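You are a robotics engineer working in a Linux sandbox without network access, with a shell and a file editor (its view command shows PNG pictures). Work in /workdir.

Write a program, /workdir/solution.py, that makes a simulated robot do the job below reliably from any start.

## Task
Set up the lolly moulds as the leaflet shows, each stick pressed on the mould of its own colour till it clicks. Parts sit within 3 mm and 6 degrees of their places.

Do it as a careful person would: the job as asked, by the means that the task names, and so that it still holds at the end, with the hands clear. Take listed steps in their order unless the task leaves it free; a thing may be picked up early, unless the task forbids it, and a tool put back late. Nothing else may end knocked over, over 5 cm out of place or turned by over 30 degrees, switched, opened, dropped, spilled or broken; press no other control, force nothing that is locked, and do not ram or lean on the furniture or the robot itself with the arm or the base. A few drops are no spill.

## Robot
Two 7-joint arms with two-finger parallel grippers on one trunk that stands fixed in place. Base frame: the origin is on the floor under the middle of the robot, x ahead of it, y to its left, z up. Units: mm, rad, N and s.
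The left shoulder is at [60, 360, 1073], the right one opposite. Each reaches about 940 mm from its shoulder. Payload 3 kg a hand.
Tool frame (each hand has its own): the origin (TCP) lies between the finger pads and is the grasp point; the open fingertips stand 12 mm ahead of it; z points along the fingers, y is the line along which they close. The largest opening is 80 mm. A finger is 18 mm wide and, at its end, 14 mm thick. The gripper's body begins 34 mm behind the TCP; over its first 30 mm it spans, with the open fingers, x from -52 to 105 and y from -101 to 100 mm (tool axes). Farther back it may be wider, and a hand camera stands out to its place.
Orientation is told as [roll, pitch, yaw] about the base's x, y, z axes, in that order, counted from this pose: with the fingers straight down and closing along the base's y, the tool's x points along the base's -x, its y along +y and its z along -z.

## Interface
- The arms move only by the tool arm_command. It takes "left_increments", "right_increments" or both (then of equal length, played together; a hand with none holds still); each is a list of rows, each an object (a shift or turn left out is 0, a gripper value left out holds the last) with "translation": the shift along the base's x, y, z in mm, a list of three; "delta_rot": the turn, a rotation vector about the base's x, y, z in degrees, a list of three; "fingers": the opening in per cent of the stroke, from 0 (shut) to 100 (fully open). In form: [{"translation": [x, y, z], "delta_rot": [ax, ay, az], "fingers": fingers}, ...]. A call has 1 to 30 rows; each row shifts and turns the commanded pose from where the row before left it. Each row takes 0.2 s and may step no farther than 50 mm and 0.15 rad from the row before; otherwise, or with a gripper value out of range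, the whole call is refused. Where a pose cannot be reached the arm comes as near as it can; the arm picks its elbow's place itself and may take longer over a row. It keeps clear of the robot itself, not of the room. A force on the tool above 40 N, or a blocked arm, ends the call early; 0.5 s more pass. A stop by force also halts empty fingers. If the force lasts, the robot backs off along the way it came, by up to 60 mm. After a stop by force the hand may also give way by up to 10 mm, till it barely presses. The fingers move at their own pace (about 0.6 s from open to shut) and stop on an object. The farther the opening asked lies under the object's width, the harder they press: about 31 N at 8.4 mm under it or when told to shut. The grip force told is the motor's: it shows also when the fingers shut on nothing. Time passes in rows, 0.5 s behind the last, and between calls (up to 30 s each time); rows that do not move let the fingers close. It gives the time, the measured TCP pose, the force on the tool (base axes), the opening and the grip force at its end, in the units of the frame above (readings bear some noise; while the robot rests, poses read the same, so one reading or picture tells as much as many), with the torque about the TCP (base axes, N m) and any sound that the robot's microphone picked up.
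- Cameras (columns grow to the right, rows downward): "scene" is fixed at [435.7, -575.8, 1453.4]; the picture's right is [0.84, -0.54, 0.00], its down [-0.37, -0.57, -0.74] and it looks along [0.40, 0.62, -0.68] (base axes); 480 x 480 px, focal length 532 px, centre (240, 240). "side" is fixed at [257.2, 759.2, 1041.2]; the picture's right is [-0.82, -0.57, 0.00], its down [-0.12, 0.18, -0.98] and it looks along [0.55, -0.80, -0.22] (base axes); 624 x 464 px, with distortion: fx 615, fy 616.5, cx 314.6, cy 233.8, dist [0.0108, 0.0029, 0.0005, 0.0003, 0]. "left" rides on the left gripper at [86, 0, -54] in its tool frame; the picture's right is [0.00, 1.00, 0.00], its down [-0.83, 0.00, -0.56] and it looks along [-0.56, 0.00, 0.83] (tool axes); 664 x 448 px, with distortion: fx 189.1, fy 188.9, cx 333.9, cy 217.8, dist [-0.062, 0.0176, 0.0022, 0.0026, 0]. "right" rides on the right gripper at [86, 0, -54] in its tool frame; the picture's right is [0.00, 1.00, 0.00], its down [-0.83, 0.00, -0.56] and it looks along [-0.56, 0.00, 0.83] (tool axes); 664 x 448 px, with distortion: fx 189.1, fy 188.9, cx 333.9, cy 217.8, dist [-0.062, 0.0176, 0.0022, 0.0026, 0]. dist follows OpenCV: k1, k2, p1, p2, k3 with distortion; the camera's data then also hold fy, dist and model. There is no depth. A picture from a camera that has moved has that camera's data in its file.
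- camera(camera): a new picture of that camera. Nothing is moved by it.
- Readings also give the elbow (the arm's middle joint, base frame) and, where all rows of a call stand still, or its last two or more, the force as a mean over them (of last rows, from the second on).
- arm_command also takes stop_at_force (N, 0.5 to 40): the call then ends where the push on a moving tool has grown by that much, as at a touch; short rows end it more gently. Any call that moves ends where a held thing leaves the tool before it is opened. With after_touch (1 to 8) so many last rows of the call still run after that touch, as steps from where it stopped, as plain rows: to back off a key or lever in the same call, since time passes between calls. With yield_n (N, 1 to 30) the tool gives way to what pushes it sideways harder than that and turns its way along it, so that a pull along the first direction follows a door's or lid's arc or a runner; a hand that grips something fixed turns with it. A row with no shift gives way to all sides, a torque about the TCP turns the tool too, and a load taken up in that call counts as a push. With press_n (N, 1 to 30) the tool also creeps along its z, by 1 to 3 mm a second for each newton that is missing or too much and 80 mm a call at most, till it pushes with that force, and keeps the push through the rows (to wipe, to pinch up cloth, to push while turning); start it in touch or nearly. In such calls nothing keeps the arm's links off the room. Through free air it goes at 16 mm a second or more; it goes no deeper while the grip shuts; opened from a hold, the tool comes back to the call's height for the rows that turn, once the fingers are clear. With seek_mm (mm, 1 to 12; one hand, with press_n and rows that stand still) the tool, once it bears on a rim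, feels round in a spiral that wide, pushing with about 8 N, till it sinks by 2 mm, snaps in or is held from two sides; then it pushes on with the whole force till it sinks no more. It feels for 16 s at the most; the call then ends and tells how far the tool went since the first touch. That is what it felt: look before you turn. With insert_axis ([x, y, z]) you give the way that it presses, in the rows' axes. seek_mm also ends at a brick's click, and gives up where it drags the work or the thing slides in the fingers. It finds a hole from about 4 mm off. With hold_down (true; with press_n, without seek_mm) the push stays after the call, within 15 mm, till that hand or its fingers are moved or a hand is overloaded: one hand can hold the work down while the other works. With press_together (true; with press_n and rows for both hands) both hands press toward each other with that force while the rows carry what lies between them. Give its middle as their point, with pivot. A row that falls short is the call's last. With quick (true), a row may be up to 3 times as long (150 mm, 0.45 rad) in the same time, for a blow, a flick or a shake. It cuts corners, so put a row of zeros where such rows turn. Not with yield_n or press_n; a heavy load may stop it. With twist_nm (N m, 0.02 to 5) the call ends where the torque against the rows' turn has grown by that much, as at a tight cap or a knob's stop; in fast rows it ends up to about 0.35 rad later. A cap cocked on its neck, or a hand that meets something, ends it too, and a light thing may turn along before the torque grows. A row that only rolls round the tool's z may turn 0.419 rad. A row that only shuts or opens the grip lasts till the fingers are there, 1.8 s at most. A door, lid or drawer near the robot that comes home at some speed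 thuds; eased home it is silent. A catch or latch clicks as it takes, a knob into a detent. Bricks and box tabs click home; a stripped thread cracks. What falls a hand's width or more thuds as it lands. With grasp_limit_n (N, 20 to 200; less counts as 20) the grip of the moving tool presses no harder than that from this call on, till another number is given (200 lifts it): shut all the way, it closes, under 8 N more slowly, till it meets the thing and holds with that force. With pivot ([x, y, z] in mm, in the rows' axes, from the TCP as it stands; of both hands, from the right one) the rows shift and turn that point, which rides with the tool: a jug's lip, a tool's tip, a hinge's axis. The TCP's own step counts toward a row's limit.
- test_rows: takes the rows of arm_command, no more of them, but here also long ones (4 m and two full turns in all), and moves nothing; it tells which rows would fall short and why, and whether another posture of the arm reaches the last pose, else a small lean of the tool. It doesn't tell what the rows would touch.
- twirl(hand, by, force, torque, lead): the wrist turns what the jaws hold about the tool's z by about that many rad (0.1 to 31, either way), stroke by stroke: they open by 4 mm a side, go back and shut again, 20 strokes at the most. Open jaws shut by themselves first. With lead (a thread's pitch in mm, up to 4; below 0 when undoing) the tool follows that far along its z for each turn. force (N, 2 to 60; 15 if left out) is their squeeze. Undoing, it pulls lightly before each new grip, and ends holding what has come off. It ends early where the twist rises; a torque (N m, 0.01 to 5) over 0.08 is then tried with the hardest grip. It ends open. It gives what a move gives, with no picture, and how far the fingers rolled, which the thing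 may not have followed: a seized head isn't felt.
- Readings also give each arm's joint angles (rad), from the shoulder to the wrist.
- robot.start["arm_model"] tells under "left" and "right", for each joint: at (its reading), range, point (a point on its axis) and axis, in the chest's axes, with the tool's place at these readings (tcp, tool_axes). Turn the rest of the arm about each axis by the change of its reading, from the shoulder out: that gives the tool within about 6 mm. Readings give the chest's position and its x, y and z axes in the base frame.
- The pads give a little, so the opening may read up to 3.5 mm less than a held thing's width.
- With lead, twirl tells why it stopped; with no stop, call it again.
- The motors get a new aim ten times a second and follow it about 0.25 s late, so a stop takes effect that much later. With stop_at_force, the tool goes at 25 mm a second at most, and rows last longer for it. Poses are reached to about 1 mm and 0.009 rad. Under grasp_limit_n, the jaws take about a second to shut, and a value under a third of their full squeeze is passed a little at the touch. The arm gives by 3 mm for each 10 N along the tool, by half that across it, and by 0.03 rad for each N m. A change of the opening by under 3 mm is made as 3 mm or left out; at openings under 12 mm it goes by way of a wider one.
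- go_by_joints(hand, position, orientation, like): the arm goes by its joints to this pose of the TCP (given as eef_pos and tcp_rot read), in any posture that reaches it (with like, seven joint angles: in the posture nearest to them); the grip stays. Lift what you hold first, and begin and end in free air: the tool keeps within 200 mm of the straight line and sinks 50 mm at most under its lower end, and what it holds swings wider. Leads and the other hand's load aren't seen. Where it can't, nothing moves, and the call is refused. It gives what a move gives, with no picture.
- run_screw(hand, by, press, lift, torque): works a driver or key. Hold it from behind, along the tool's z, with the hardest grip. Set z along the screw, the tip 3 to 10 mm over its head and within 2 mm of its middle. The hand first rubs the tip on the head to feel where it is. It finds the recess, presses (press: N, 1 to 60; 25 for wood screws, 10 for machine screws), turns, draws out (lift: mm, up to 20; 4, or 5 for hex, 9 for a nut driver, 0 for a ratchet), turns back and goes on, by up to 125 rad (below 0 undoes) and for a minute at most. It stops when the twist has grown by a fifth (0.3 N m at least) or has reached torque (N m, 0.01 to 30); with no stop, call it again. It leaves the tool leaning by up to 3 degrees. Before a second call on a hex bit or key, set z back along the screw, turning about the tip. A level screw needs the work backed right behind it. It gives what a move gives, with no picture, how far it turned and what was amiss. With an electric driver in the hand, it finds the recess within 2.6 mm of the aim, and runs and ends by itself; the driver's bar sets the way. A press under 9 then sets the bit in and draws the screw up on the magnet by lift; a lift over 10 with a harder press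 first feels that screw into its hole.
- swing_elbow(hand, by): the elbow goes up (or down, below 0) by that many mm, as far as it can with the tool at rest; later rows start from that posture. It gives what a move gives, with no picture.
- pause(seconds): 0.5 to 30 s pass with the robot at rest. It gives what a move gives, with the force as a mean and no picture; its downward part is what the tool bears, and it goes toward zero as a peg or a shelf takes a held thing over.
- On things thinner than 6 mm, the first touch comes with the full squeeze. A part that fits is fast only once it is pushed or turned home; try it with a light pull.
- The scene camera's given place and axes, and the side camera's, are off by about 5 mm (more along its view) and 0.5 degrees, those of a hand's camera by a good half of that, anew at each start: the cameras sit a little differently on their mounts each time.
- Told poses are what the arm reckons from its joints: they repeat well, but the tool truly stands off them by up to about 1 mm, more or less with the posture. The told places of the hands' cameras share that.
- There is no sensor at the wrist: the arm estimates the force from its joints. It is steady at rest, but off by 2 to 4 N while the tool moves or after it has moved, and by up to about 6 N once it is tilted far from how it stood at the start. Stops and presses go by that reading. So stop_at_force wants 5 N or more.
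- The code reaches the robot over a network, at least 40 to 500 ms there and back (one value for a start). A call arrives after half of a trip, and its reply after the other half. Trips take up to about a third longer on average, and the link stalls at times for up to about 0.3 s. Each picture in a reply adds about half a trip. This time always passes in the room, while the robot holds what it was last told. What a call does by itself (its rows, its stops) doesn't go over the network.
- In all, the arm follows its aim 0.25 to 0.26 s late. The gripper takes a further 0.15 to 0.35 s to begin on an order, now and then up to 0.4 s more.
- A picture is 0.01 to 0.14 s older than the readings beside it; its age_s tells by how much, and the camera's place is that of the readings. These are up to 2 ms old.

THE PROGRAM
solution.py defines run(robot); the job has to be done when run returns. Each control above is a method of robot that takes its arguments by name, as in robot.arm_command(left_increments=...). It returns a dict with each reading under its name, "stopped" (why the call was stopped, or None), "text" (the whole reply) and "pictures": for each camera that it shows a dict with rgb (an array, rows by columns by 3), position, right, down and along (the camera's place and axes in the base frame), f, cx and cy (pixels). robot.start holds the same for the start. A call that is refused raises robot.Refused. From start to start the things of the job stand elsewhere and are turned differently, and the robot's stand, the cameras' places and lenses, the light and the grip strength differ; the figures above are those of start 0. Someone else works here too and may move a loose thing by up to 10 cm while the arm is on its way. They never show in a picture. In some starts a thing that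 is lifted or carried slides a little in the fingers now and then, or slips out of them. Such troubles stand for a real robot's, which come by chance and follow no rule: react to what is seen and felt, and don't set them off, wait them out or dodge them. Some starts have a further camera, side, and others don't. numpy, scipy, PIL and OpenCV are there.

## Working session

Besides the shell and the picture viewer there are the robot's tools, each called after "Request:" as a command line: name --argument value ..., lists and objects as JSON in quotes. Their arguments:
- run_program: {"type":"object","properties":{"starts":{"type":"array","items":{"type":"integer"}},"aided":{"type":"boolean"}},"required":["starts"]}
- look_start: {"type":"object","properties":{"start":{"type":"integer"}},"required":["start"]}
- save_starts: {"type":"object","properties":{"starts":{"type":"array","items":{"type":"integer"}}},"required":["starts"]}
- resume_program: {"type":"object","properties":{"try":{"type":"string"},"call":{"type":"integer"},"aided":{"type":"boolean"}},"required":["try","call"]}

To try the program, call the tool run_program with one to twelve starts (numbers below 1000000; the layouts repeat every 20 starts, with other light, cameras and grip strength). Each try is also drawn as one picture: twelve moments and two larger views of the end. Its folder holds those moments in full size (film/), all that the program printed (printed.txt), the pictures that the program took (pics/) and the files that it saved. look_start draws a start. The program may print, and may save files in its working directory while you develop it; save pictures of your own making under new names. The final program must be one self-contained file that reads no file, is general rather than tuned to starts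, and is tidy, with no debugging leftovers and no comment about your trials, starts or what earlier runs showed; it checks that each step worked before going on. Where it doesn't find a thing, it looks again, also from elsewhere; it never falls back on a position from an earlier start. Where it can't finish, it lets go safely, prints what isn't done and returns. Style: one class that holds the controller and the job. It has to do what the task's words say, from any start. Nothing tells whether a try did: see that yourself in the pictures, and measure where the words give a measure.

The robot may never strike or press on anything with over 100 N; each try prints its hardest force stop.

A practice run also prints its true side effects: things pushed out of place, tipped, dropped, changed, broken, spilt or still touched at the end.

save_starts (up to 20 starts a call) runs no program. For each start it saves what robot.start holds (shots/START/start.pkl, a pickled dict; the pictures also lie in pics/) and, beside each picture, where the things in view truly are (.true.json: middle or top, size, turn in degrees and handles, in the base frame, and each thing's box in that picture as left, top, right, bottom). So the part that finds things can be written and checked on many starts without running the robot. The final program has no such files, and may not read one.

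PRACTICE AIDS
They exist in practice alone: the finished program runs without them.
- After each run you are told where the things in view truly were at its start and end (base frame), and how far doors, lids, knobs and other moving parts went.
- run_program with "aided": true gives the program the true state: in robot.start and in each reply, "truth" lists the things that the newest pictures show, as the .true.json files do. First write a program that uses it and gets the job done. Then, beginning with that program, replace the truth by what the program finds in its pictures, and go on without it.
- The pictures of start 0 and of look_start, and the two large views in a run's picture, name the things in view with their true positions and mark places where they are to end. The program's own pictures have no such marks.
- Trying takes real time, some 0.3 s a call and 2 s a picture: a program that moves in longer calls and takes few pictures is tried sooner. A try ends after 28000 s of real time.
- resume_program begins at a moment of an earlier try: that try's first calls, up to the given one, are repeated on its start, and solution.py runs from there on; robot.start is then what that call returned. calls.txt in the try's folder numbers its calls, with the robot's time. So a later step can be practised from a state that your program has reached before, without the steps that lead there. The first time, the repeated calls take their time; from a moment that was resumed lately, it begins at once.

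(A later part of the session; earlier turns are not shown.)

View /workdir/v/leaf0.png

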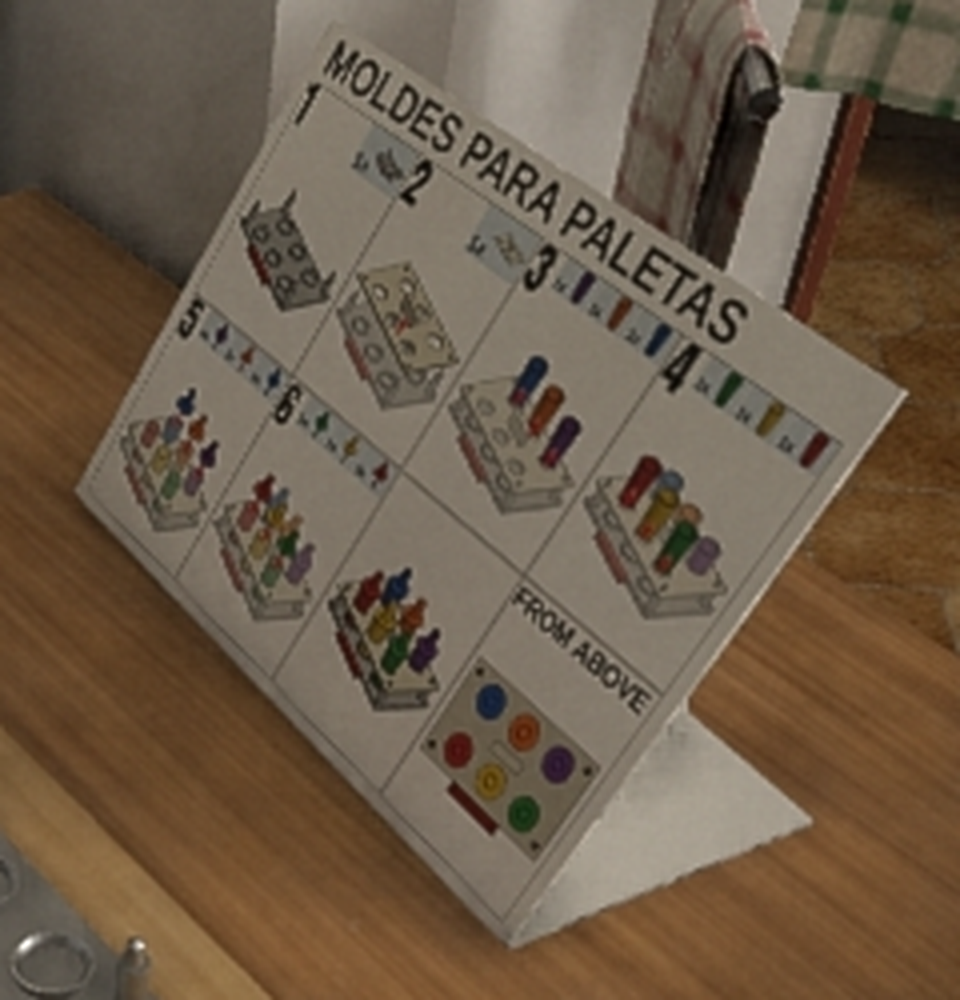

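View /workdir/v/side0.png

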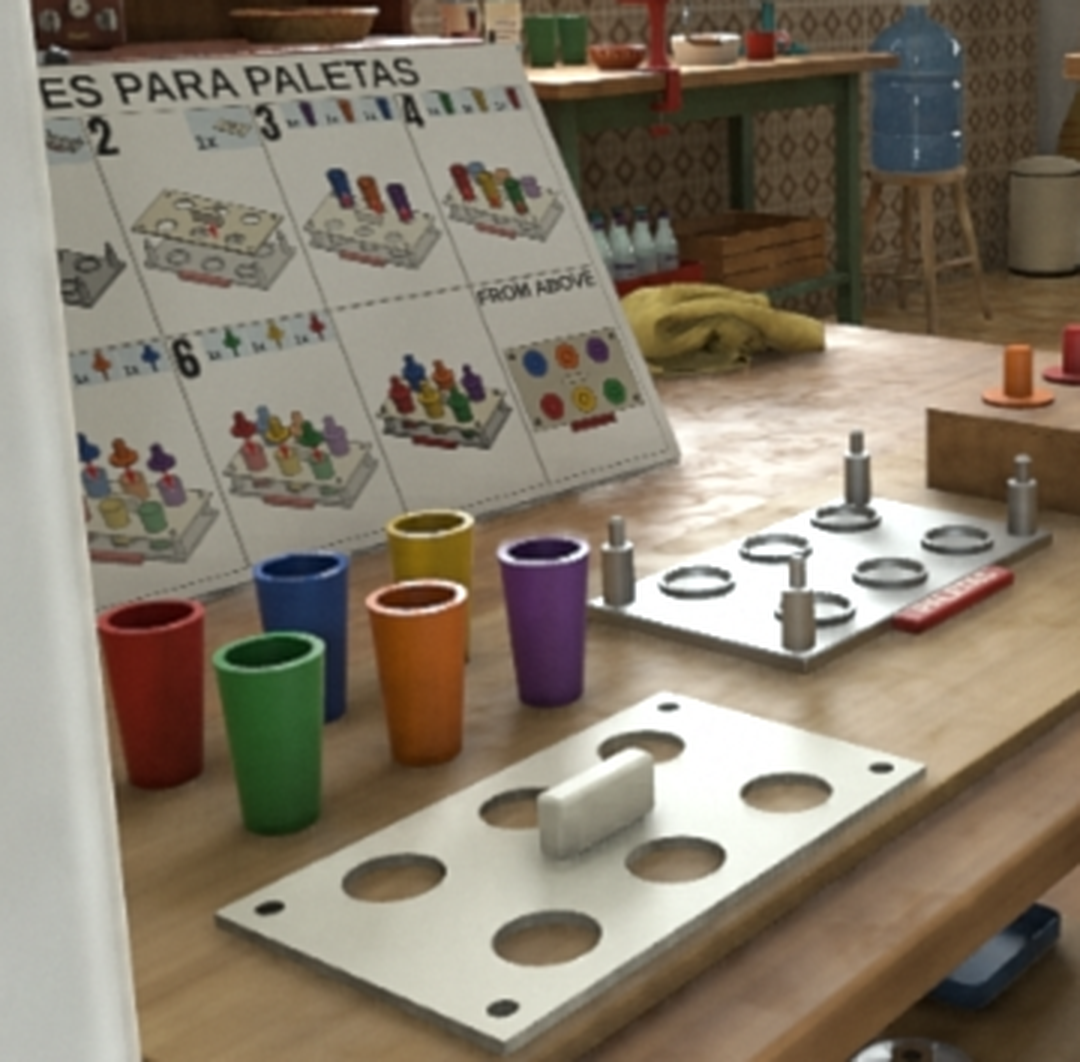

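View /workdir/v/scene0.png

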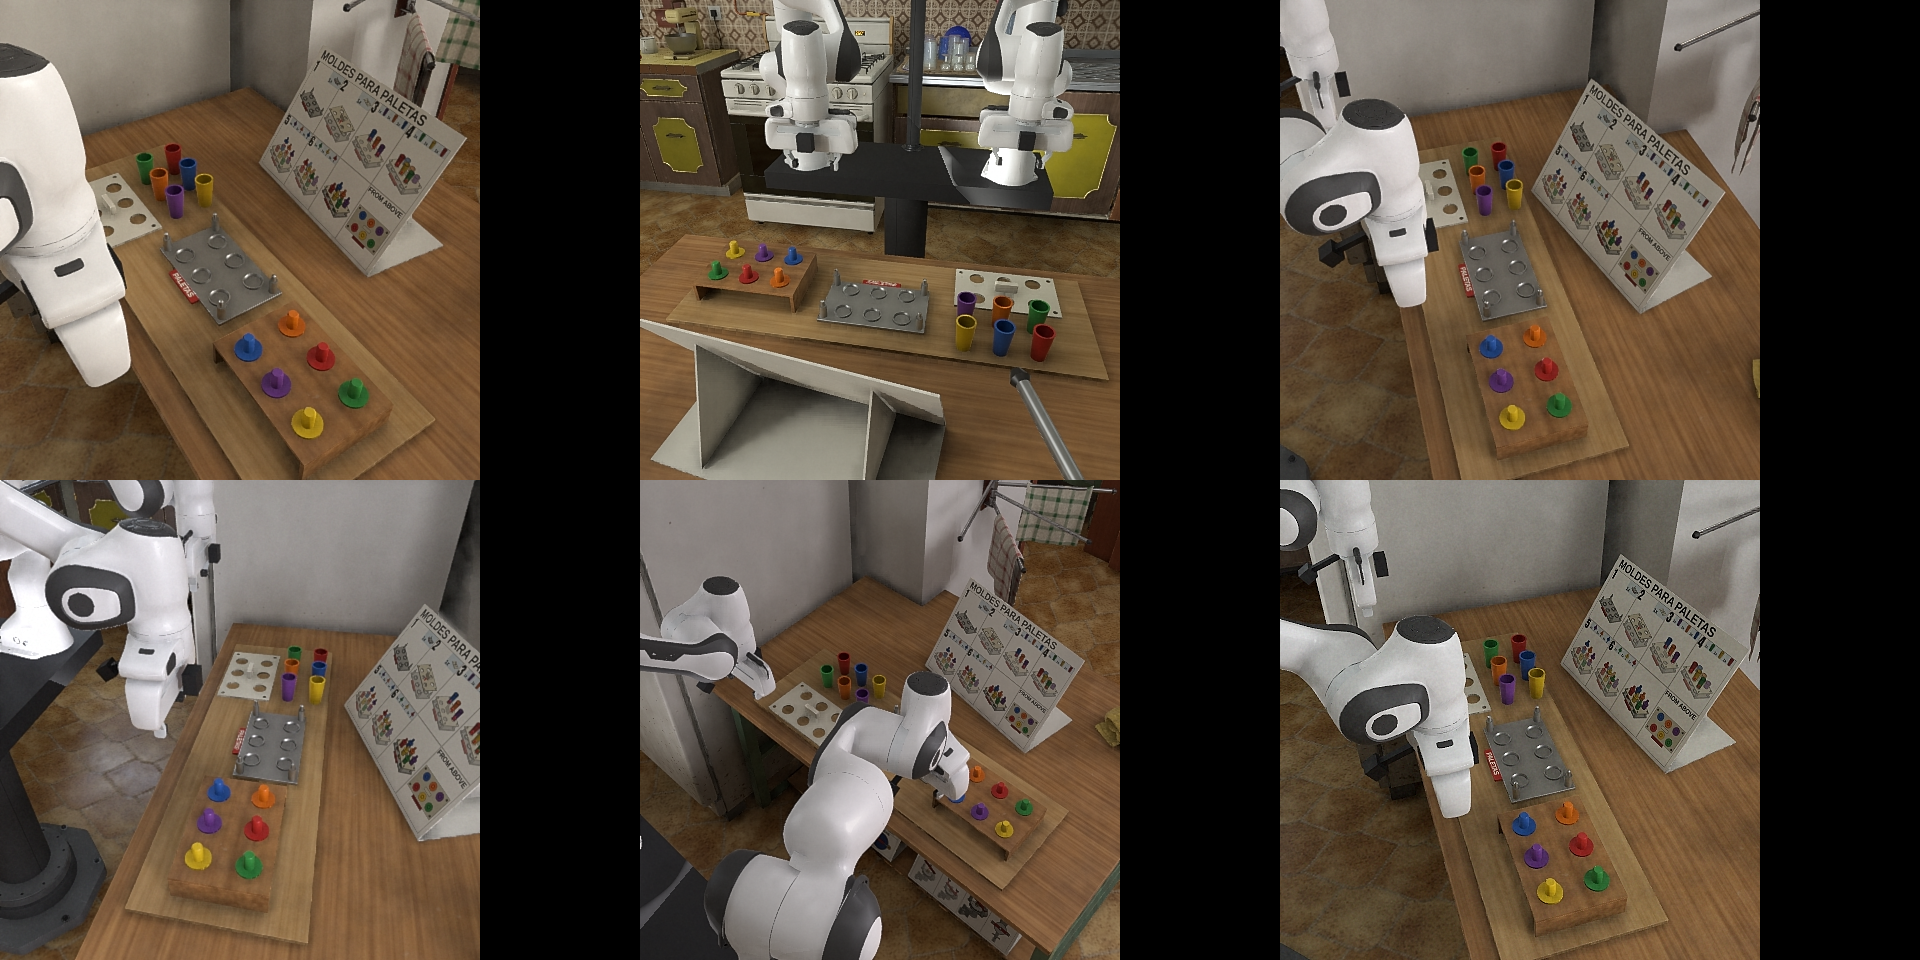

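View /workdir/v/scene1.png

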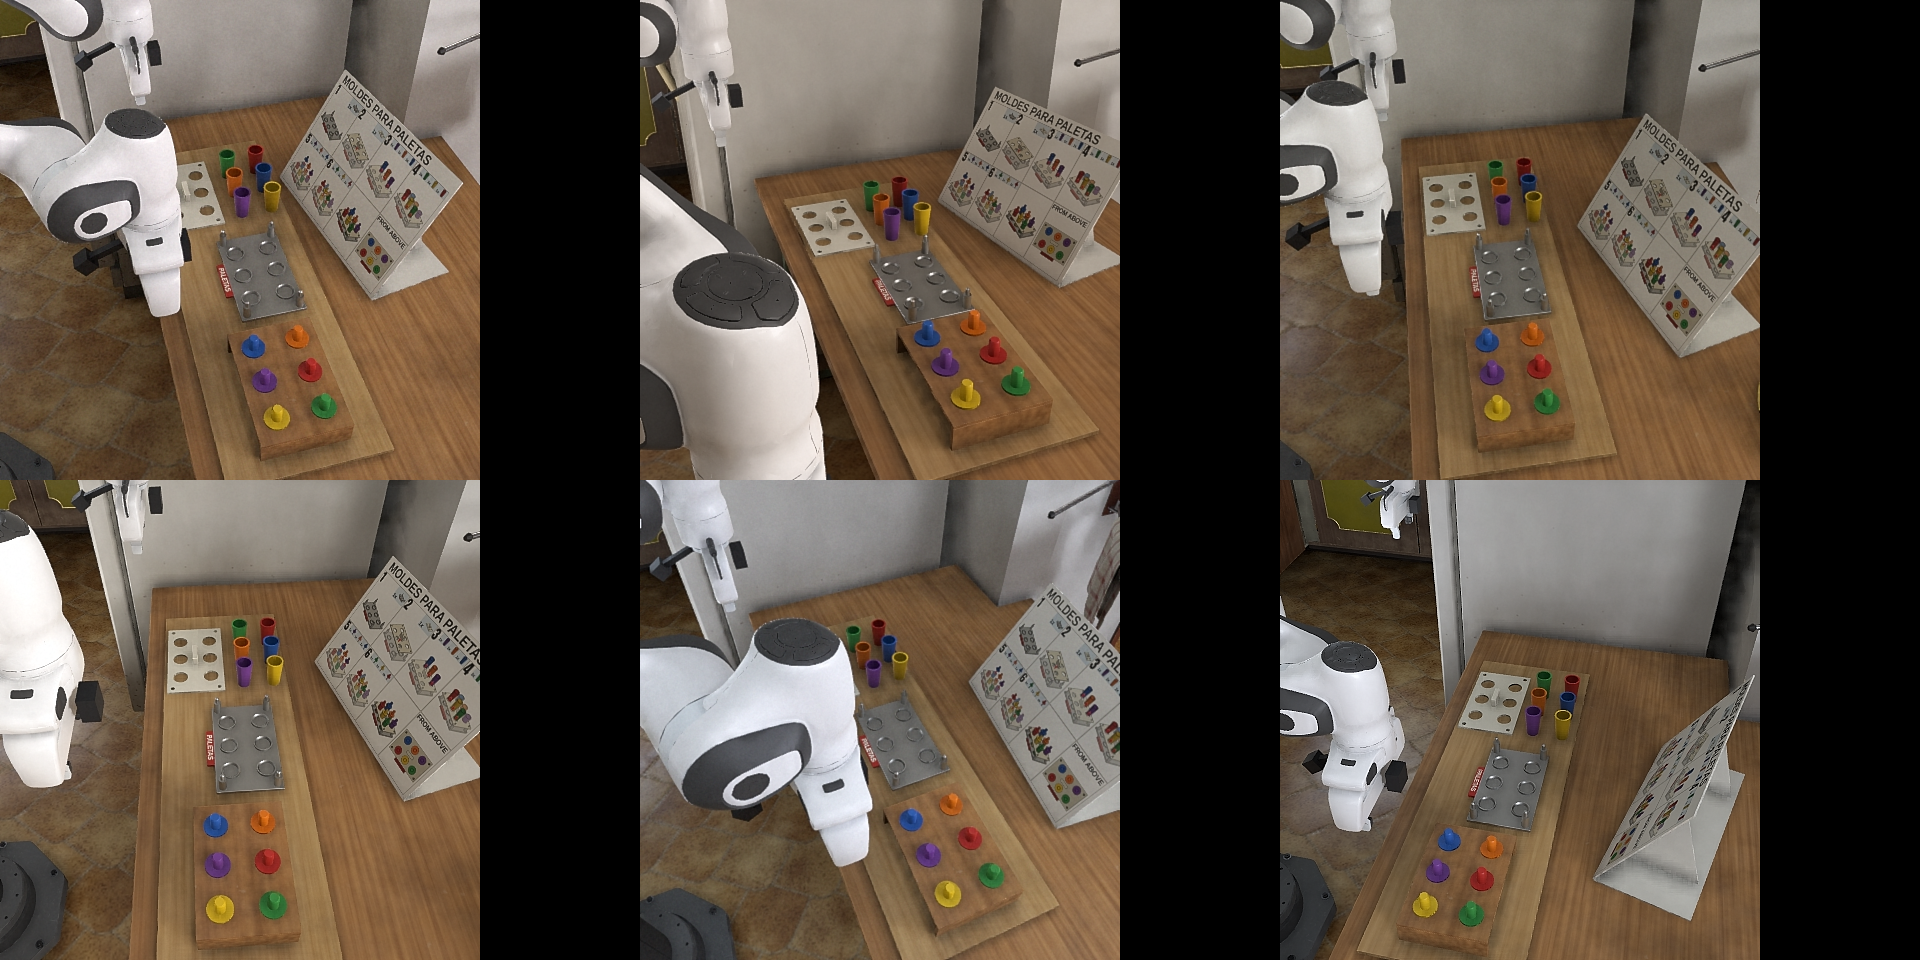

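View /workdir/v/scene2.png

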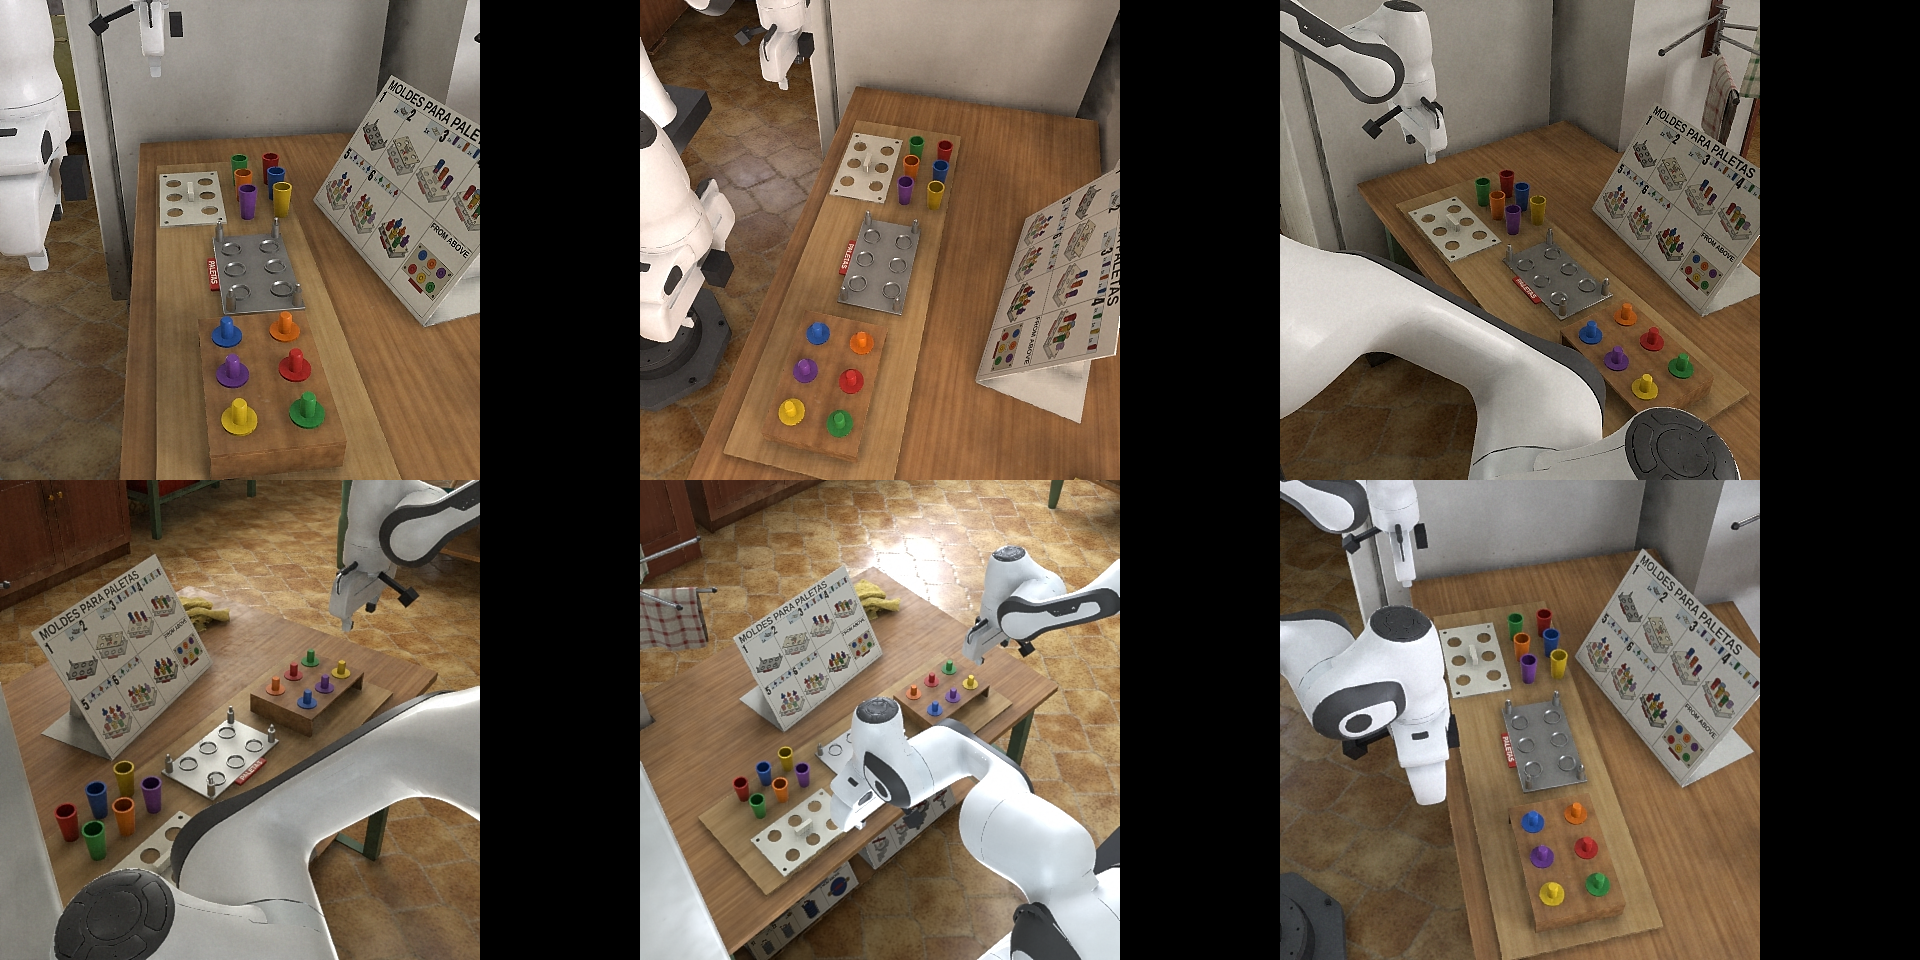

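```bash
cd /workdir; python3 -c "
import pickle,json,glob
for i in range(20):
    s=pickle.load(open(f'shots/{i}/start.pkl','rb'))
    th={}
    for f in glob.glob(f'shots/{i}/pics/*.true.json'):
        for t in json.load(open(f))['things']: th[t['name']]=t
    print(i, list(s['pictures']), s['left_eef_pos'], s['right_eef_pos'], s['left_tcp_rot'], s['right_tcp_rot'], s['chest position'], [ (p['rgb'].shape,p['f']) for c,p in s['pictures'].items() if c in('left','right')])
    print('    ', '; '.join(f\"{n.replace(' lolly','')[:3]}{n.split()[-1][0]} {t['centre'][0]:.0f},{t['centre'][1]:.0f},{t['centre'][2]:.0f}\" for n,t in sorted(th.items(), key=lambda a:(a[0].split()[-1],a[0]))), th['holed lolly plate']['yaw'], set(tuple(t['size']) for t in th.values()))
"; python3 -c "import cv2,scipy,numpy;print(cv2.__version__,scipy.__version__,numpy.__version__)"
```

```text
0 ['scene', 'right', 'left', 'side'] [444.5, 276.3, 1046.0] [482.9, -207.8, 1027.7] [0.0, 0.0, 0.0] [0.0, 0.0, 0.0] [-0.1, 0.0, 1073.0] [((448, 664, 3), 189.1), ((448, 664, 3), 189.1)]
     blum 867,293,763; grem 797,363,763; oram 797,293,763; purm 797,223,763; redm 867,363,763; yelm 867,223,763; holp 685,313,744; blus 714,-175,775; gres 796,-319,775; oras 796,-175,775; purs 714,-247,775; reds 796,-247,775; yels 714,-319,775 -90.0 {(43.0, 43.0, 75.0), (38.0, 38.0, 66.0), (224.0, 134.0, 28.0)}
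1 ['scene', 'right', 'left', 'side'] [495.9, 321.4, 971.8] [606.2, -142.8, 978.9] [0.0, 0.0, 0.0] [-0.002, 0.0, -0.002] [0.1, -0.1, 1073.1] [((448, 664, 3), 189.1), ((448, 664, 3), 189.1)]
     lolb 755,43,750; blum 867,293,763; grem 797,363,763; oram 797,293,763; purm 797,223,763; redm 867,363,763; yelm 867,223,763; holp 685,313,744; lols 777,33,755; blus 714,-175,775; gres 796,-319,775; oras 796,-175,775; purs 714,-247,775; reds 796,-247,775; yels 714,-319,775 -90.0 {(224.0, 150.0, 50.0), (224.0, 134.0, 28.0), (43.0, 43.0, 75.0), (880.0, 290.0, 60.0), (38.0, 38.0, 66.0)}
2 ['scene', 'right', 'left', 'side'] [506.0, 306.9, 1002.5] [589.3, -190.4, 1058.1] [0.0, 0.0, 0.0] [0.0, 0.0, 0.0] [0.0, -0.1, 1072.9] [((448, 664, 3), 189.1), ((448, 664, 3), 189.1)]
     lolb 755,43,750; blum 867,293,763; grem 797,363,763; oram 797,293,763; purm 797,223,763; redm 867,363,763; yelm 867,223,763; holp 685,313,744; lols 777,33,755; blus 714,-175,775; gres 796,-319,775; oras 796,-175,775; purs 714,-247,775; reds 796,-247,775; yels 714,-319,775 -90.0 {(224.0, 150.0, 50.0), (224.0, 134.0, 28.0), (43.0, 43.0, 75.0), (880.0, 290.0, 60.0), (38.0, 38.0, 66.0)}
3 ['scene', 'right', 'left', 'side'] [554.4, 319.3, 992.5] [643.5, -188.3, 972.6] [0.0, 0.0, 0.0] [0.0, 0.0, 0.0] [-0.0, 0.1, 1073.0] [((448, 664, 3), 189.1), ((448, 664, 3), 189.1)]
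     lolb 755,43,750; blum 867,293,763; grem 797,363,763; oram 797,293,763; purm 797,223,763; redm 867,363,763; yelm 867,223,763; holp 685,313,744; lols 777,33,755; blus 714,-175,775; gres 796,-319,775; oras 796,-175,775; purs 714,-247,775; reds 796,-247,775; yels 714,-319,775 -90.0 {(224.0, 150.0, 50.0), (224.0, 134.0, 28.0), (43.0, 43.0, 75.0), (880.0, 290.0, 60.0), (38.0, 38.0, 66.0)}
4 ['scene', 'right', 'left', 'side'] [473.4, 283.3, 1051.1] [530.6, -196.0, 1069.1] [0.0, 0.0, 0.0] [0.0, 0.0, 0.0] [-0.0, -0.1, 1073.0] [((448, 664, 3), 189.1), ((448, 664, 3), 189.1)]
     blum 867,293,763; grem 797,363,763; oram 797,293,763; purm 797,223,763; redm 867,363,763; yelm 867,223,763; holp 685,313,744; blus 714,-175,775; gres 796,-319,775; oras 796,-175,775; purs 714,-247,775; reds 796,-247,775; yels 714,-319,775 -90.0 {(43.0, 43.0, 75.0), (38.0, 38.0, 66.0), (224.0, 134.0, 28.0)}
5 ['scene', 'right', 'left', 'side'] [522.2, 259.6, 1039.1] [573.0, -220.6, 988.4] [0.0, 0.0, 0.0] [0.0, 0.002, 0.0] [0.2, 0.0, 1073.0] [((448, 664, 3), 189.1), ((448, 664, 3), 189.1)]
     lolb 755,43,750; blum 867,293,763; grem 797,363,763; oram 797,293,763; purm 797,223,763; redm 867,363,763; yelm 867,223,763; holp 685,313,744; lols 777,33,755; blus 714,-175,775; gres 796,-319,775; oras 796,-175,775; purs 714,-247,775; reds 796,-247,775; yels 714,-319,775 -90.0 {(224.0, 150.0, 50.0), (224.0, 134.0, 28.0), (43.0, 43.0, 75.0), (880.0, 290.0, 60.0), (38.0, 38.0, 66.0)}
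6 ['scene', 'right', 'left', 'side'] [602.3, 307.7, 1051.7] [557.0, -193.0, 1035.1] [0.0, -0.002, 0.003] [0.0, 0.0, 0.0] [0.1, -0.0, 1072.8] [((448, 664, 3), 189.1), ((448, 664, 3), 189.1)]
     lolb 755,43,750; blum 867,293,763; grem 797,363,763; oram 797,293,763; purm 797,223,763; redm 867,363,763; yelm 867,223,763; holp 685,313,744; lols 777,33,755; blus 714,-175,775; gres 796,-319,775; oras 796,-175,775; purs 714,-247,775; reds 796,-247,775; yels 714,-319,775 -90.0 {(224.0, 150.0, 50.0), (224.0, 134.0, 28.0), (43.0, 43.0, 75.0), (880.0, 290.0, 60.0), (38.0, 38.0, 66.0)}
7 ['scene', 'right', 'left', 'side'] [461.5, 281.7, 1005.4] [389.0, -620.9, 977.0] [0.0, 0.0, 0.002] [0.0, 0.0, 0.0] [0.1, 0.1, 1073.1] [((448, 664, 3), 189.1), ((448, 664, 3), 189.1)]
     blum 867,293,763; grem 797,363,763; oram 797,293,763; purm 797,223,763; redm 867,363,763; yelm 867,223,763; holp 685,313,744; blus 714,-175,775; gres 796,-319,775; oras 796,-175,775; purs 714,-247,775; reds 796,-247,775; yels 714,-319,775 -90.0 {(43.0, 43.0, 75.0), (38.0, 38.0, 66.0), (224.0, 134.0, 28.0)}
8 ['scene', 'right', 'left', 'side'] [563.1, 256.2, 1046.5] [548.7, -214.5, 1039.4] [0.0, 0.0, 0.0] [0.0, 0.0, 0.0] [-0.1, -0.1, 1073.1] [((448, 664, 3), 189.1), ((448, 664, 3), 189.1)]
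     lolb 755,43,750; blum 867,293,763; grem 797,363,763; oram 797,293,763; purm 797,223,763; redm 867,363,763; yelm 867,223,763; holp 685,313,744; lols 777,33,755; blus 714,-175,775; gres 796,-319,775; oras 796,-175,775; purs 714,-247,775; reds 796,-247,775; yels 714,-319,775 -90.0 {(224.0, 150.0, 50.0), (224.0, 134.0, 28.0), (43.0, 43.0, 75.0), (880.0, 290.0, 60.0), (38.0, 38.0, 66.0)}
9 ['scene', 'right', 'left', 'side'] [596.5, 307.6, 1068.6] [538.0, -198.3, 1073.6] [0.0, 0.002, 0.002] [0.0, 0.0, 0.0] [0.0, 0.1, 1072.9] [((448, 664, 3), 189.1), ((448, 664, 3), 189.1)]
     blum 867,293,763; grem 797,363,763; oram 797,293,763; purm 797,223,763; redm 867,363,763; yelm 867,223,763; holp 685,313,744; blus 714,-175,775; gres 796,-319,775; oras 796,-175,775; purs 714,-247,775; reds 796,-247,775; yels 714,-319,775 -90.0 {(43.0, 43.0, 75.0), (38.0, 38.0, 66.0), (224.0, 134.0, 28.0)}
10 ['scene', 'right', 'left', 'side'] [518.7, 282.0, 1038.9] [559.9, -218.3, 1014.8] [0.0, 0.0, 0.0] [0.0, 0.0, 0.0] [0.0, -0.1, 1073.2] [((448, 664, 3), 189.1), ((448, 664, 3), 189.1)]
     lolb 755,43,750; blum 867,293,763; grem 797,363,763; oram 797,293,763; purm 797,223,763; redm 867,363,763; yelm 867,223,763; holp 685,313,744; lols 777,33,755; blus 714,-175,775; gres 796,-319,775; oras 796,-175,775; purs 714,-247,775; reds 796,-247,775; yels 714,-319,775 -90.0 {(224.0, 150.0, 50.0), (224.0, 134.0, 28.0), (43.0, 43.0, 75.0), (880.0, 290.0, 60.0), (38.0, 38.0, 66.0)}
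11 ['scene', 'right', 'left', 'side'] [343.5, 670.0, 1005.4] [635.3, -273.0, 984.9] [0.0, 0.0, 0.0] [-0.002, 0.0, 0.002] [0.1, -0.3, 1073.0] [((448, 664, 3), 189.1), ((448, 664, 3), 189.1)]
4.12.0 1.16.1 2.3.5Traceback (most recent call last):
  File "<string>", line 9, in <module>
    print('    ', '; '.join(f"{n.replace(' lolly','')[:3]}{n.split()[-1][0]} {t['centre'][0]:.0f},{t['centre'][1]:.0f},{t['centre'][2]:.0f}" for n,t in sorted(th.items(), key=lambda a:(a[0].split()[-1],a[0]))), th['holed lolly plate']['yaw'], set(tuple(t['size']) for t in th.values()))
                                                                                                                                                                                                                                                   ~~~^^^^^^^^^^^^^^^^^^^^^^^^^^^^^^^^^^^^^^^
  File "<string>", line 9, in <genexpr>
    print('    ', '; '.join(f"{n.replace(' lolly','')[:3]}{n.split()[-1][0]} {t['centre'][0]:.0f},{t['centre'][1]:.0f},{t['centre'][2]:.0f}" for n,t in sorted(th.items(), key=lambda a:(a[0].split()[-1],a[0]))), th['holed lolly plate']['yaw'], set(tuple(t['size']) for t in th.values()))
                                                                                                                                                                                                                                                             ~^^^^^^^^
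KeyError: 'size'
```

```bash
cd /workdir; cat > summ.py <<'E'
import pickle,json,glob,sys
for i in sys.argv[1:]:
    s=pickle.load(open(f'shots/{i}/start.pkl','rb'))
    th={}
    for f in glob.glob(f'shots/{i}/pics/*.true.json'):
        for t in json.load(open(f))['things']: th[t['name']]=t
    print(i, list(s['pictures']), s['left_eef_pos'], s['right_eef_pos'], s['chest position'], [ (p['f'],p['cx'],p['cy']) for c,p in s['pictures'].items() if c in('left','right')])
    print('    ', '; '.join(f"{n.replace(' lolly','')[:3]}{n.split()[-1][0]} {t['centre'][0]:.0f},{t['centre'][1]:.0f}" for n,t in sorted(th.items(), key=lambda a:(a[0].split()[-1],a[0])) if 'centre' in t), th['holed lolly plate']['yaw'])
    for n,t in th.items():
        if 'mould' not in n and 'stick' not in n and 'plate' not in n and i in('1','11'): print('       ',t)
E
python3 summ.py 1 11 12 13 14 15 16 17 18 19
```

```text
1 ['scene', 'right', 'left', 'side'] [495.9, 321.4, 971.8] [606.2, -142.8, 978.9] [0.1, -0.1, 1073.1] [(189.1, 333.9, 217.8), (189.1, 333.9, 217.8)]
     lolb 755,43; blum 867,293; grem 797,363; oram 797,293; purm 797,223; redm 867,363; yelm 867,223; holp 685,313; lols 777,33; blus 714,-175; gres 796,-319; oras 796,-175; purs 714,-247; reds 796,-247; yels 714,-319 -90.0
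        {'name': 'lolly board', 'centre': [755.0, 43.0, 750.0], 'size': [880.0, 290.0, 60.0], 'yaw': -90.0, 'tilt': 0, 'foot_top_z': [720.0, 780.0], 'box': [-68, 215, 420, 317]}
        {'name': 'lolly stand', 'centre': [777.0, 33.0, 755.0], 'size': [224.0, 150.0, 50.0], 'yaw': -90.0, 'tilt': 0, 'foot_top_z': [730.0, 780.0], 'box': [149, 253, 267, 311]}
11 ['scene', 'right', 'left', 'side'] [343.5, 670.0, 1005.4] [635.3, -273.0, 984.9] [0.1, -0.3, 1073.0] [(189.1, 333.9, 217.8), (189.1, 333.9, 217.8)]
     lolb 755,43; frid 463,894; blum 867,293; grem 797,363; oram 797,293; purm 797,223; redm 867,363; yelm 867,223; holp 685,313; lols 777,33; blus 714,-175; gres 796,-319; oras 796,-175; purs 714,-247; reds 796,-247; yels 714,-319 -90.0
        {'name': 'fridge door', 'centre': [463.0, 894.0, 933.0], 'handles': [[363.0, 1101.0, 1100.0]], 'moves': 'turns', 'axis': [0.0, 0.0, 1.0], 'pivot': [462.0, 652.0, 0.0], 'now': 0.0, 'shut_open': [0.0, 120.0], 'box': [307, 121, 990, 575]}
        {'name': 'lolly board', 'centre': [755.0, 43.0, 750.0], 'size': [880.0, 290.0, 60.0], 'yaw': -90.0, 'tilt': 0, 'foot_top_z': [720.0, 780.0], 'box': [-169, 258, 280, 349]}
        {'name': 'lolly stand', 'centre': [777.0, 33.0, 755.0], 'size': [224.0, 150.0, 50.0], 'yaw': -90.0, 'tilt': 0, 'foot_top_z': [730.0, 780.0], 'box': [66, 282, 177, 324]}
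12 ['scene', 'right', 'left', 'side'] [634.0, 286.7, 1036.0] [514.5, -221.8, 1004.6] [0.0, -0.0, 1073.0] [(189.1, 333.9, 217.8), (189.1, 333.9, 217.8)]
     lolb 755,43; blum 867,293; grem 797,363; oram 797,293; purm 797,223; redm 867,363; yelm 867,223; holp 685,313; lols 777,33; blus 714,-175; gres 796,-319; oras 796,-175; purs 714,-247; reds 796,-247; yels 714,-319 -90.0
13 ['scene', 'right', 'left', 'side'] [521.4, 313.2, 983.3] [596.2, -249.7, 1021.6] [-0.0, -0.0, 1073.1] [(189.1, 333.9, 217.8), (189.1, 333.9, 217.8)]
     lolb 755,43; blum 867,293; grem 797,363; oram 797,293; purm 797,223; redm 867,363; yelm 867,223; holp 685,313; lols 777,33; blus 714,-175; gres 796,-319; oras 796,-175; purs 714,-247; reds 796,-247; yels 714,-319 -90.0
14 ['scene', 'right', 'left', 'side'] [613.3, 288.6, 984.4] [389.1, -620.8, 985.6] [-0.0, -0.1, 1073.0] [(189.1, 333.9, 217.8), (189.1, 333.9, 217.8)]
     lolb 755,43; blum 867,293; grem 797,363; oram 797,293; purm 797,223; redm 867,363; yelm 867,223; holp 685,313; lols 777,33; blus 714,-175; gres 796,-319; oras 796,-175; purs 714,-247; reds 796,-247; yels 714,-319 -90.0
15 ['scene', 'right', 'left', 'side'] [343.6, 670.0, 1000.2] [643.7, -233.4, 992.1] [0.0, -0.1, 1073.0] [(189.1, 333.9, 217.8), (189.1, 333.9, 217.8)]
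     lolb 755,43; frid 463,894; blum 867,293; grem 797,363; oram 797,293; purm 797,223; redm 867,363; yelm 867,223; holp 685,313; lols 777,33; blus 714,-175; gres 796,-319; oras 796,-175; purs 714,-247; reds 796,-247; yels 714,-319 -90.0
16 ['scene', 'right', 'left', 'side'] [443.4, 285.0, 1070.6] [609.0, -248.6, 1028.3] [-0.1, 0.1, 1072.9] [(189.1, 333.9, 217.8), (189.1, 333.9, 217.8)]
     lolb 755,43; blum 867,293; grem 797,363; oram 797,293; purm 797,223; redm 867,363; yelm 867,223; holp 685,313; lols 777,33; blus 714,-175; gres 796,-319; oras 796,-175; purs 714,-247; reds 796,-247; yels 714,-319 -90.0
17 ['scene', 'right', 'left', 'side'] [558.4, 327.1, 1018.3] [539.3, -192.5, 1055.7] [0.0, 0.0, 1072.9] [(189.1, 333.9, 217.8), (189.1, 333.9, 217.8)]
     lolb 755,43; blum 867,293; grem 797,363; oram 797,293; purm 797,223; redm 867,363; yelm 867,223; holp 685,313; blus 714,-175; gres 796,-319; oras 796,-175; purs 714,-247; reds 796,-247; yels 714,-319 -90.0
18 ['scene', 'right', 'left', 'side'] [468.8, 258.5, 1065.7] [607.1, -238.9, 1054.0] [-0.1, -0.1, 1073.0] [(189.1, 333.9, 217.8), (189.1, 333.9, 217.8)]
     lolb 755,43; blum 867,293; grem 797,363; oram 797,293; purm 797,223; redm 867,363; yelm 867,223; holp 685,313; blus 714,-175; gres 796,-319; oras 796,-175; purs 714,-247; reds 796,-247; yels 714,-319 -90.0
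19 ['scene', 'right', 'left', 'side'] [343.6, 670.4, 1000.8] [568.6, -237.6, 1021.0] [-0.0, -0.1, 1073.0] [(189.1, 333.9, 217.8), (189.1, 333.9, 217.8)]
     lolb 755,43; frid 463,894; blum 867,293; grem 797,363; oram 797,293; purm 797,223; redm 867,363; yelm 867,223; holp 685,313; lols 777,33; blus 714,-175; gres 796,-319; oras 796,-175; purs 714,-247; reds 796,-247; yels 714,-319 -90.0
```

Request:
save_starts --starts '[20,21,47,133,1234,55555,999998,700013]'

```text
shots/20: start.pkl, pics/000_scene.true.json, pics/000_right.true.json, pics/000_left.true.json, pics/000_side.true.json
shots/21: start.pkl, pics/000_scene.true.json, pics/000_right.true.json, pics/000_left.true.json, pics/000_side.true.json
shots/47: start.pkl, pics/000_scene.true.json, pics/000_right.true.json, pics/000_left.true.json, pics/000_side.true.json
shots/133: start.pkl, pics/000_scene.true.json, pics/000_right.true.json, pics/000_left.true.json, pics/000_side.true.json
shots/1234: start.pkl, pics/000_scene.true.json, pics/000_right.true.json, pics/000_left.true.json, pics/000_side.true.json
shots/55555: start.pkl, pics/000_scene.true.json, pics/000_right.true.json, pics/000_left.true.json, pics/000_side.true.json
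shots/999998: start.pkl, pics/000_scene.true.json, pics/000_right.true.json, pics/000_left.true.json, pics/000_side.true.json
shots/700013: start.pkl, pics/000_scene.true.json, pics/000_right.true.json, pics/000_left.true.json, pics/000_side.true.json
```

Request:
look_start --start 11

```text
clock: 0.0
left_eef_pos: [343.5, 670.0, 1005.4]
left_tcp_rot: [0.0, 0.0, 0.0]
left_contact_force: [0.0, 0.0, 0.0]
left_moment: [0.0, 0.0, 0.0]
left_width: 80.0
left_finger_force: 0.1
left_joint angles: [-0.843, -0.297, 0.014, 2.576, 0.005, 0.862, -0.834]
left_elbow: [52.1, 349.0, 1399.2]
right_eef_pos: [635.3, -273.0, 984.9]
right_tcp_rot: [-0.002, 0.0, 0.002]
right_contact_force: [0.0, 0.0, 0.0]
right_moment: [0.0, 0.0, 0.0]
right_width: 80.0
right_finger_force: 0.0
right_joint angles: [0.068, 0.197, 0.086, 2.049, -0.023, 0.897, 0.164]
right_elbow: [201.9, -342.9, 1367.1]
chest position: [0.1, -0.3, 1073.0]
chest axes: [[1.0, 0.0, 0.0], [0.0, 1.0, 0.0], [0.0, 0.0, 1.0]]
pictures: runs/003_start11/pics/000_scene.png, runs/003_start11/pics/000_right.png, runs/003_start11/pics/000_left.png, runs/003_start11/pics/000_side.png
```

```bash
cd /workdir; python3 summ.py 20 21 47 133 1234 55555 999998 700013; python3 -c "
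from PIL import Image
W=Image.new('RGB',(480*4,480*2))
for j,i in enumerate([20,21,47,133,1234,55555,999998,700013]):
    W.paste(Image.open(f'shots/{i}/pics/000_scene.png'),((j%4)*480,(j//4)*480))
W.save('v/a.png')
W=Image.new('RGB',(664*2,480*2))
for j,c in enumerate(['scene','side','left','right']):
    W.paste(Image.open(f'runs/003_start11/pics/000_{c}.png'),((j%2)*664,(j//2)*480))
W.save('v/b.png')
"
```

```text
20 ['scene', 'right', 'left', 'side'] [559.0, 365.1, 1060.0] [573.3, -254.9, 1038.1] [-0.1, -0.2, 1073.2] [(189.1, 333.9, 217.8), (189.1, 333.9, 217.8)]
     lolb 755,43; blum 867,293; grem 797,363; oram 797,293; purm 797,223; redm 867,363; yelm 867,223; holp 685,313; blus 714,-175; gres 796,-319; oras 796,-175; purs 714,-247; reds 796,-247; yels 714,-319 -90.0
21 ['scene', 'right', 'left', 'side'] [545.5, 267.6, 1070.8] [551.4, -210.1, 1040.5] [-0.2, 0.0, 1072.9] [(189.1, 333.9, 217.8), (189.1, 333.9, 217.8)]
     lolb 755,43; blum 867,293; grem 797,363; oram 797,293; purm 797,223; redm 867,363; yelm 867,223; holp 685,313; blus 714,-175; gres 796,-319; oras 796,-175; purs 714,-247; reds 796,-247; yels 714,-319 -90.0
47 ['scene', 'right', 'left', 'side'] [504.7, 303.3, 1068.7] [639.6, -184.3, 996.1] [-0.1, 0.1, 1072.9] [(189.1, 333.9, 217.8), (189.1, 333.9, 217.8)]
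     lolb 755,43; blum 867,293; grem 797,363; oram 797,293; purm 797,223; redm 867,363; yelm 867,223; holp 685,313; lols 777,33; blus 714,-175; gres 796,-319; oras 796,-175; purs 714,-247; reds 796,-247; yels 714,-319 -90.0
133 ['scene', 'right', 'left', 'side'] [518.1, 227.4, 1075.1] [641.3, -257.9, 1069.5] [-0.2, 0.0, 1073.0] [(189.1, 333.9, 217.8), (189.1, 333.9, 217.8)]
     lolb 755,43; blum 867,293; grem 797,363; oram 797,293; purm 797,223; redm 867,363; yelm 867,223; holp 685,313; blus 714,-175; gres 796,-319; oras 796,-175; purs 714,-247; reds 796,-247; yels 714,-319 -90.0
1234 ['scene', 'right', 'left', 'side'] [584.4, 287.4, 1037.9] [614.6, -201.4, 1071.9] [0.1, 0.0, 1072.7] [(189.1, 333.9, 217.8), (189.1, 333.9, 217.8)]
     lolb 755,43; blum 867,293; grem 797,363; oram 797,293; purm 797,223; redm 867,363; yelm 867,223; holp 685,313; lols 777,33; blus 714,-175; gres 796,-319; oras 796,-175; purs 714,-247; reds 796,-247; yels 714,-319 -90.0
55555 ['scene', 'right', 'left', 'side'] [522.4, 315.1, 973.8] [650.5, -181.6, 1006.3] [-0.1, -0.1, 1073.1] [(189.1, 333.9, 217.8), (189.1, 333.9, 217.8)]
     lolb 755,43; blum 867,293; grem 797,363; oram 797,293; purm 797,223; redm 867,363; yelm 867,223; holp 685,313; lols 777,33; blus 714,-175; gres 796,-319; oras 796,-175; purs 714,-247; reds 796,-247; yels 714,-319 -90.0
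999998 ['scene', 'right', 'left', 'side'] [343.9, 669.8, 969.0] [631.1, -221.7, 1062.6] [0.1, -0.0, 1073.0] [(189.1, 333.9, 217.8), (189.1, 333.9, 217.8)]
     lolb 755,43; frid 463,894; blum 867,293; grem 797,363; oram 797,293; purm 797,223; redm 867,363; yelm 867,223; holp 685,313; lols 777,33; blus 714,-175; gres 796,-319; oras 796,-175; purs 714,-247; reds 796,-247; yels 714,-319 -90.0
700013 ['scene', 'right', 'left', 'side'] [621.6, 270.5, 1041.9] [636.1, -225.5, 990.9] [0.1, 0.1, 1072.8] [(189.1, 333.9, 217.8), (189.1, 333.9, 217.8)]
     lolb 755,43; blum 867,293; grem 797,363; oram 797,293; purm 797,223; redm 867,363; yelm 867,223; holp 685,313; lols 777,33; blus 714,-175; gres 796,-319; oras 796,-175; purs 714,-247; reds 796,-247; yels 714,-319 -90.0
```

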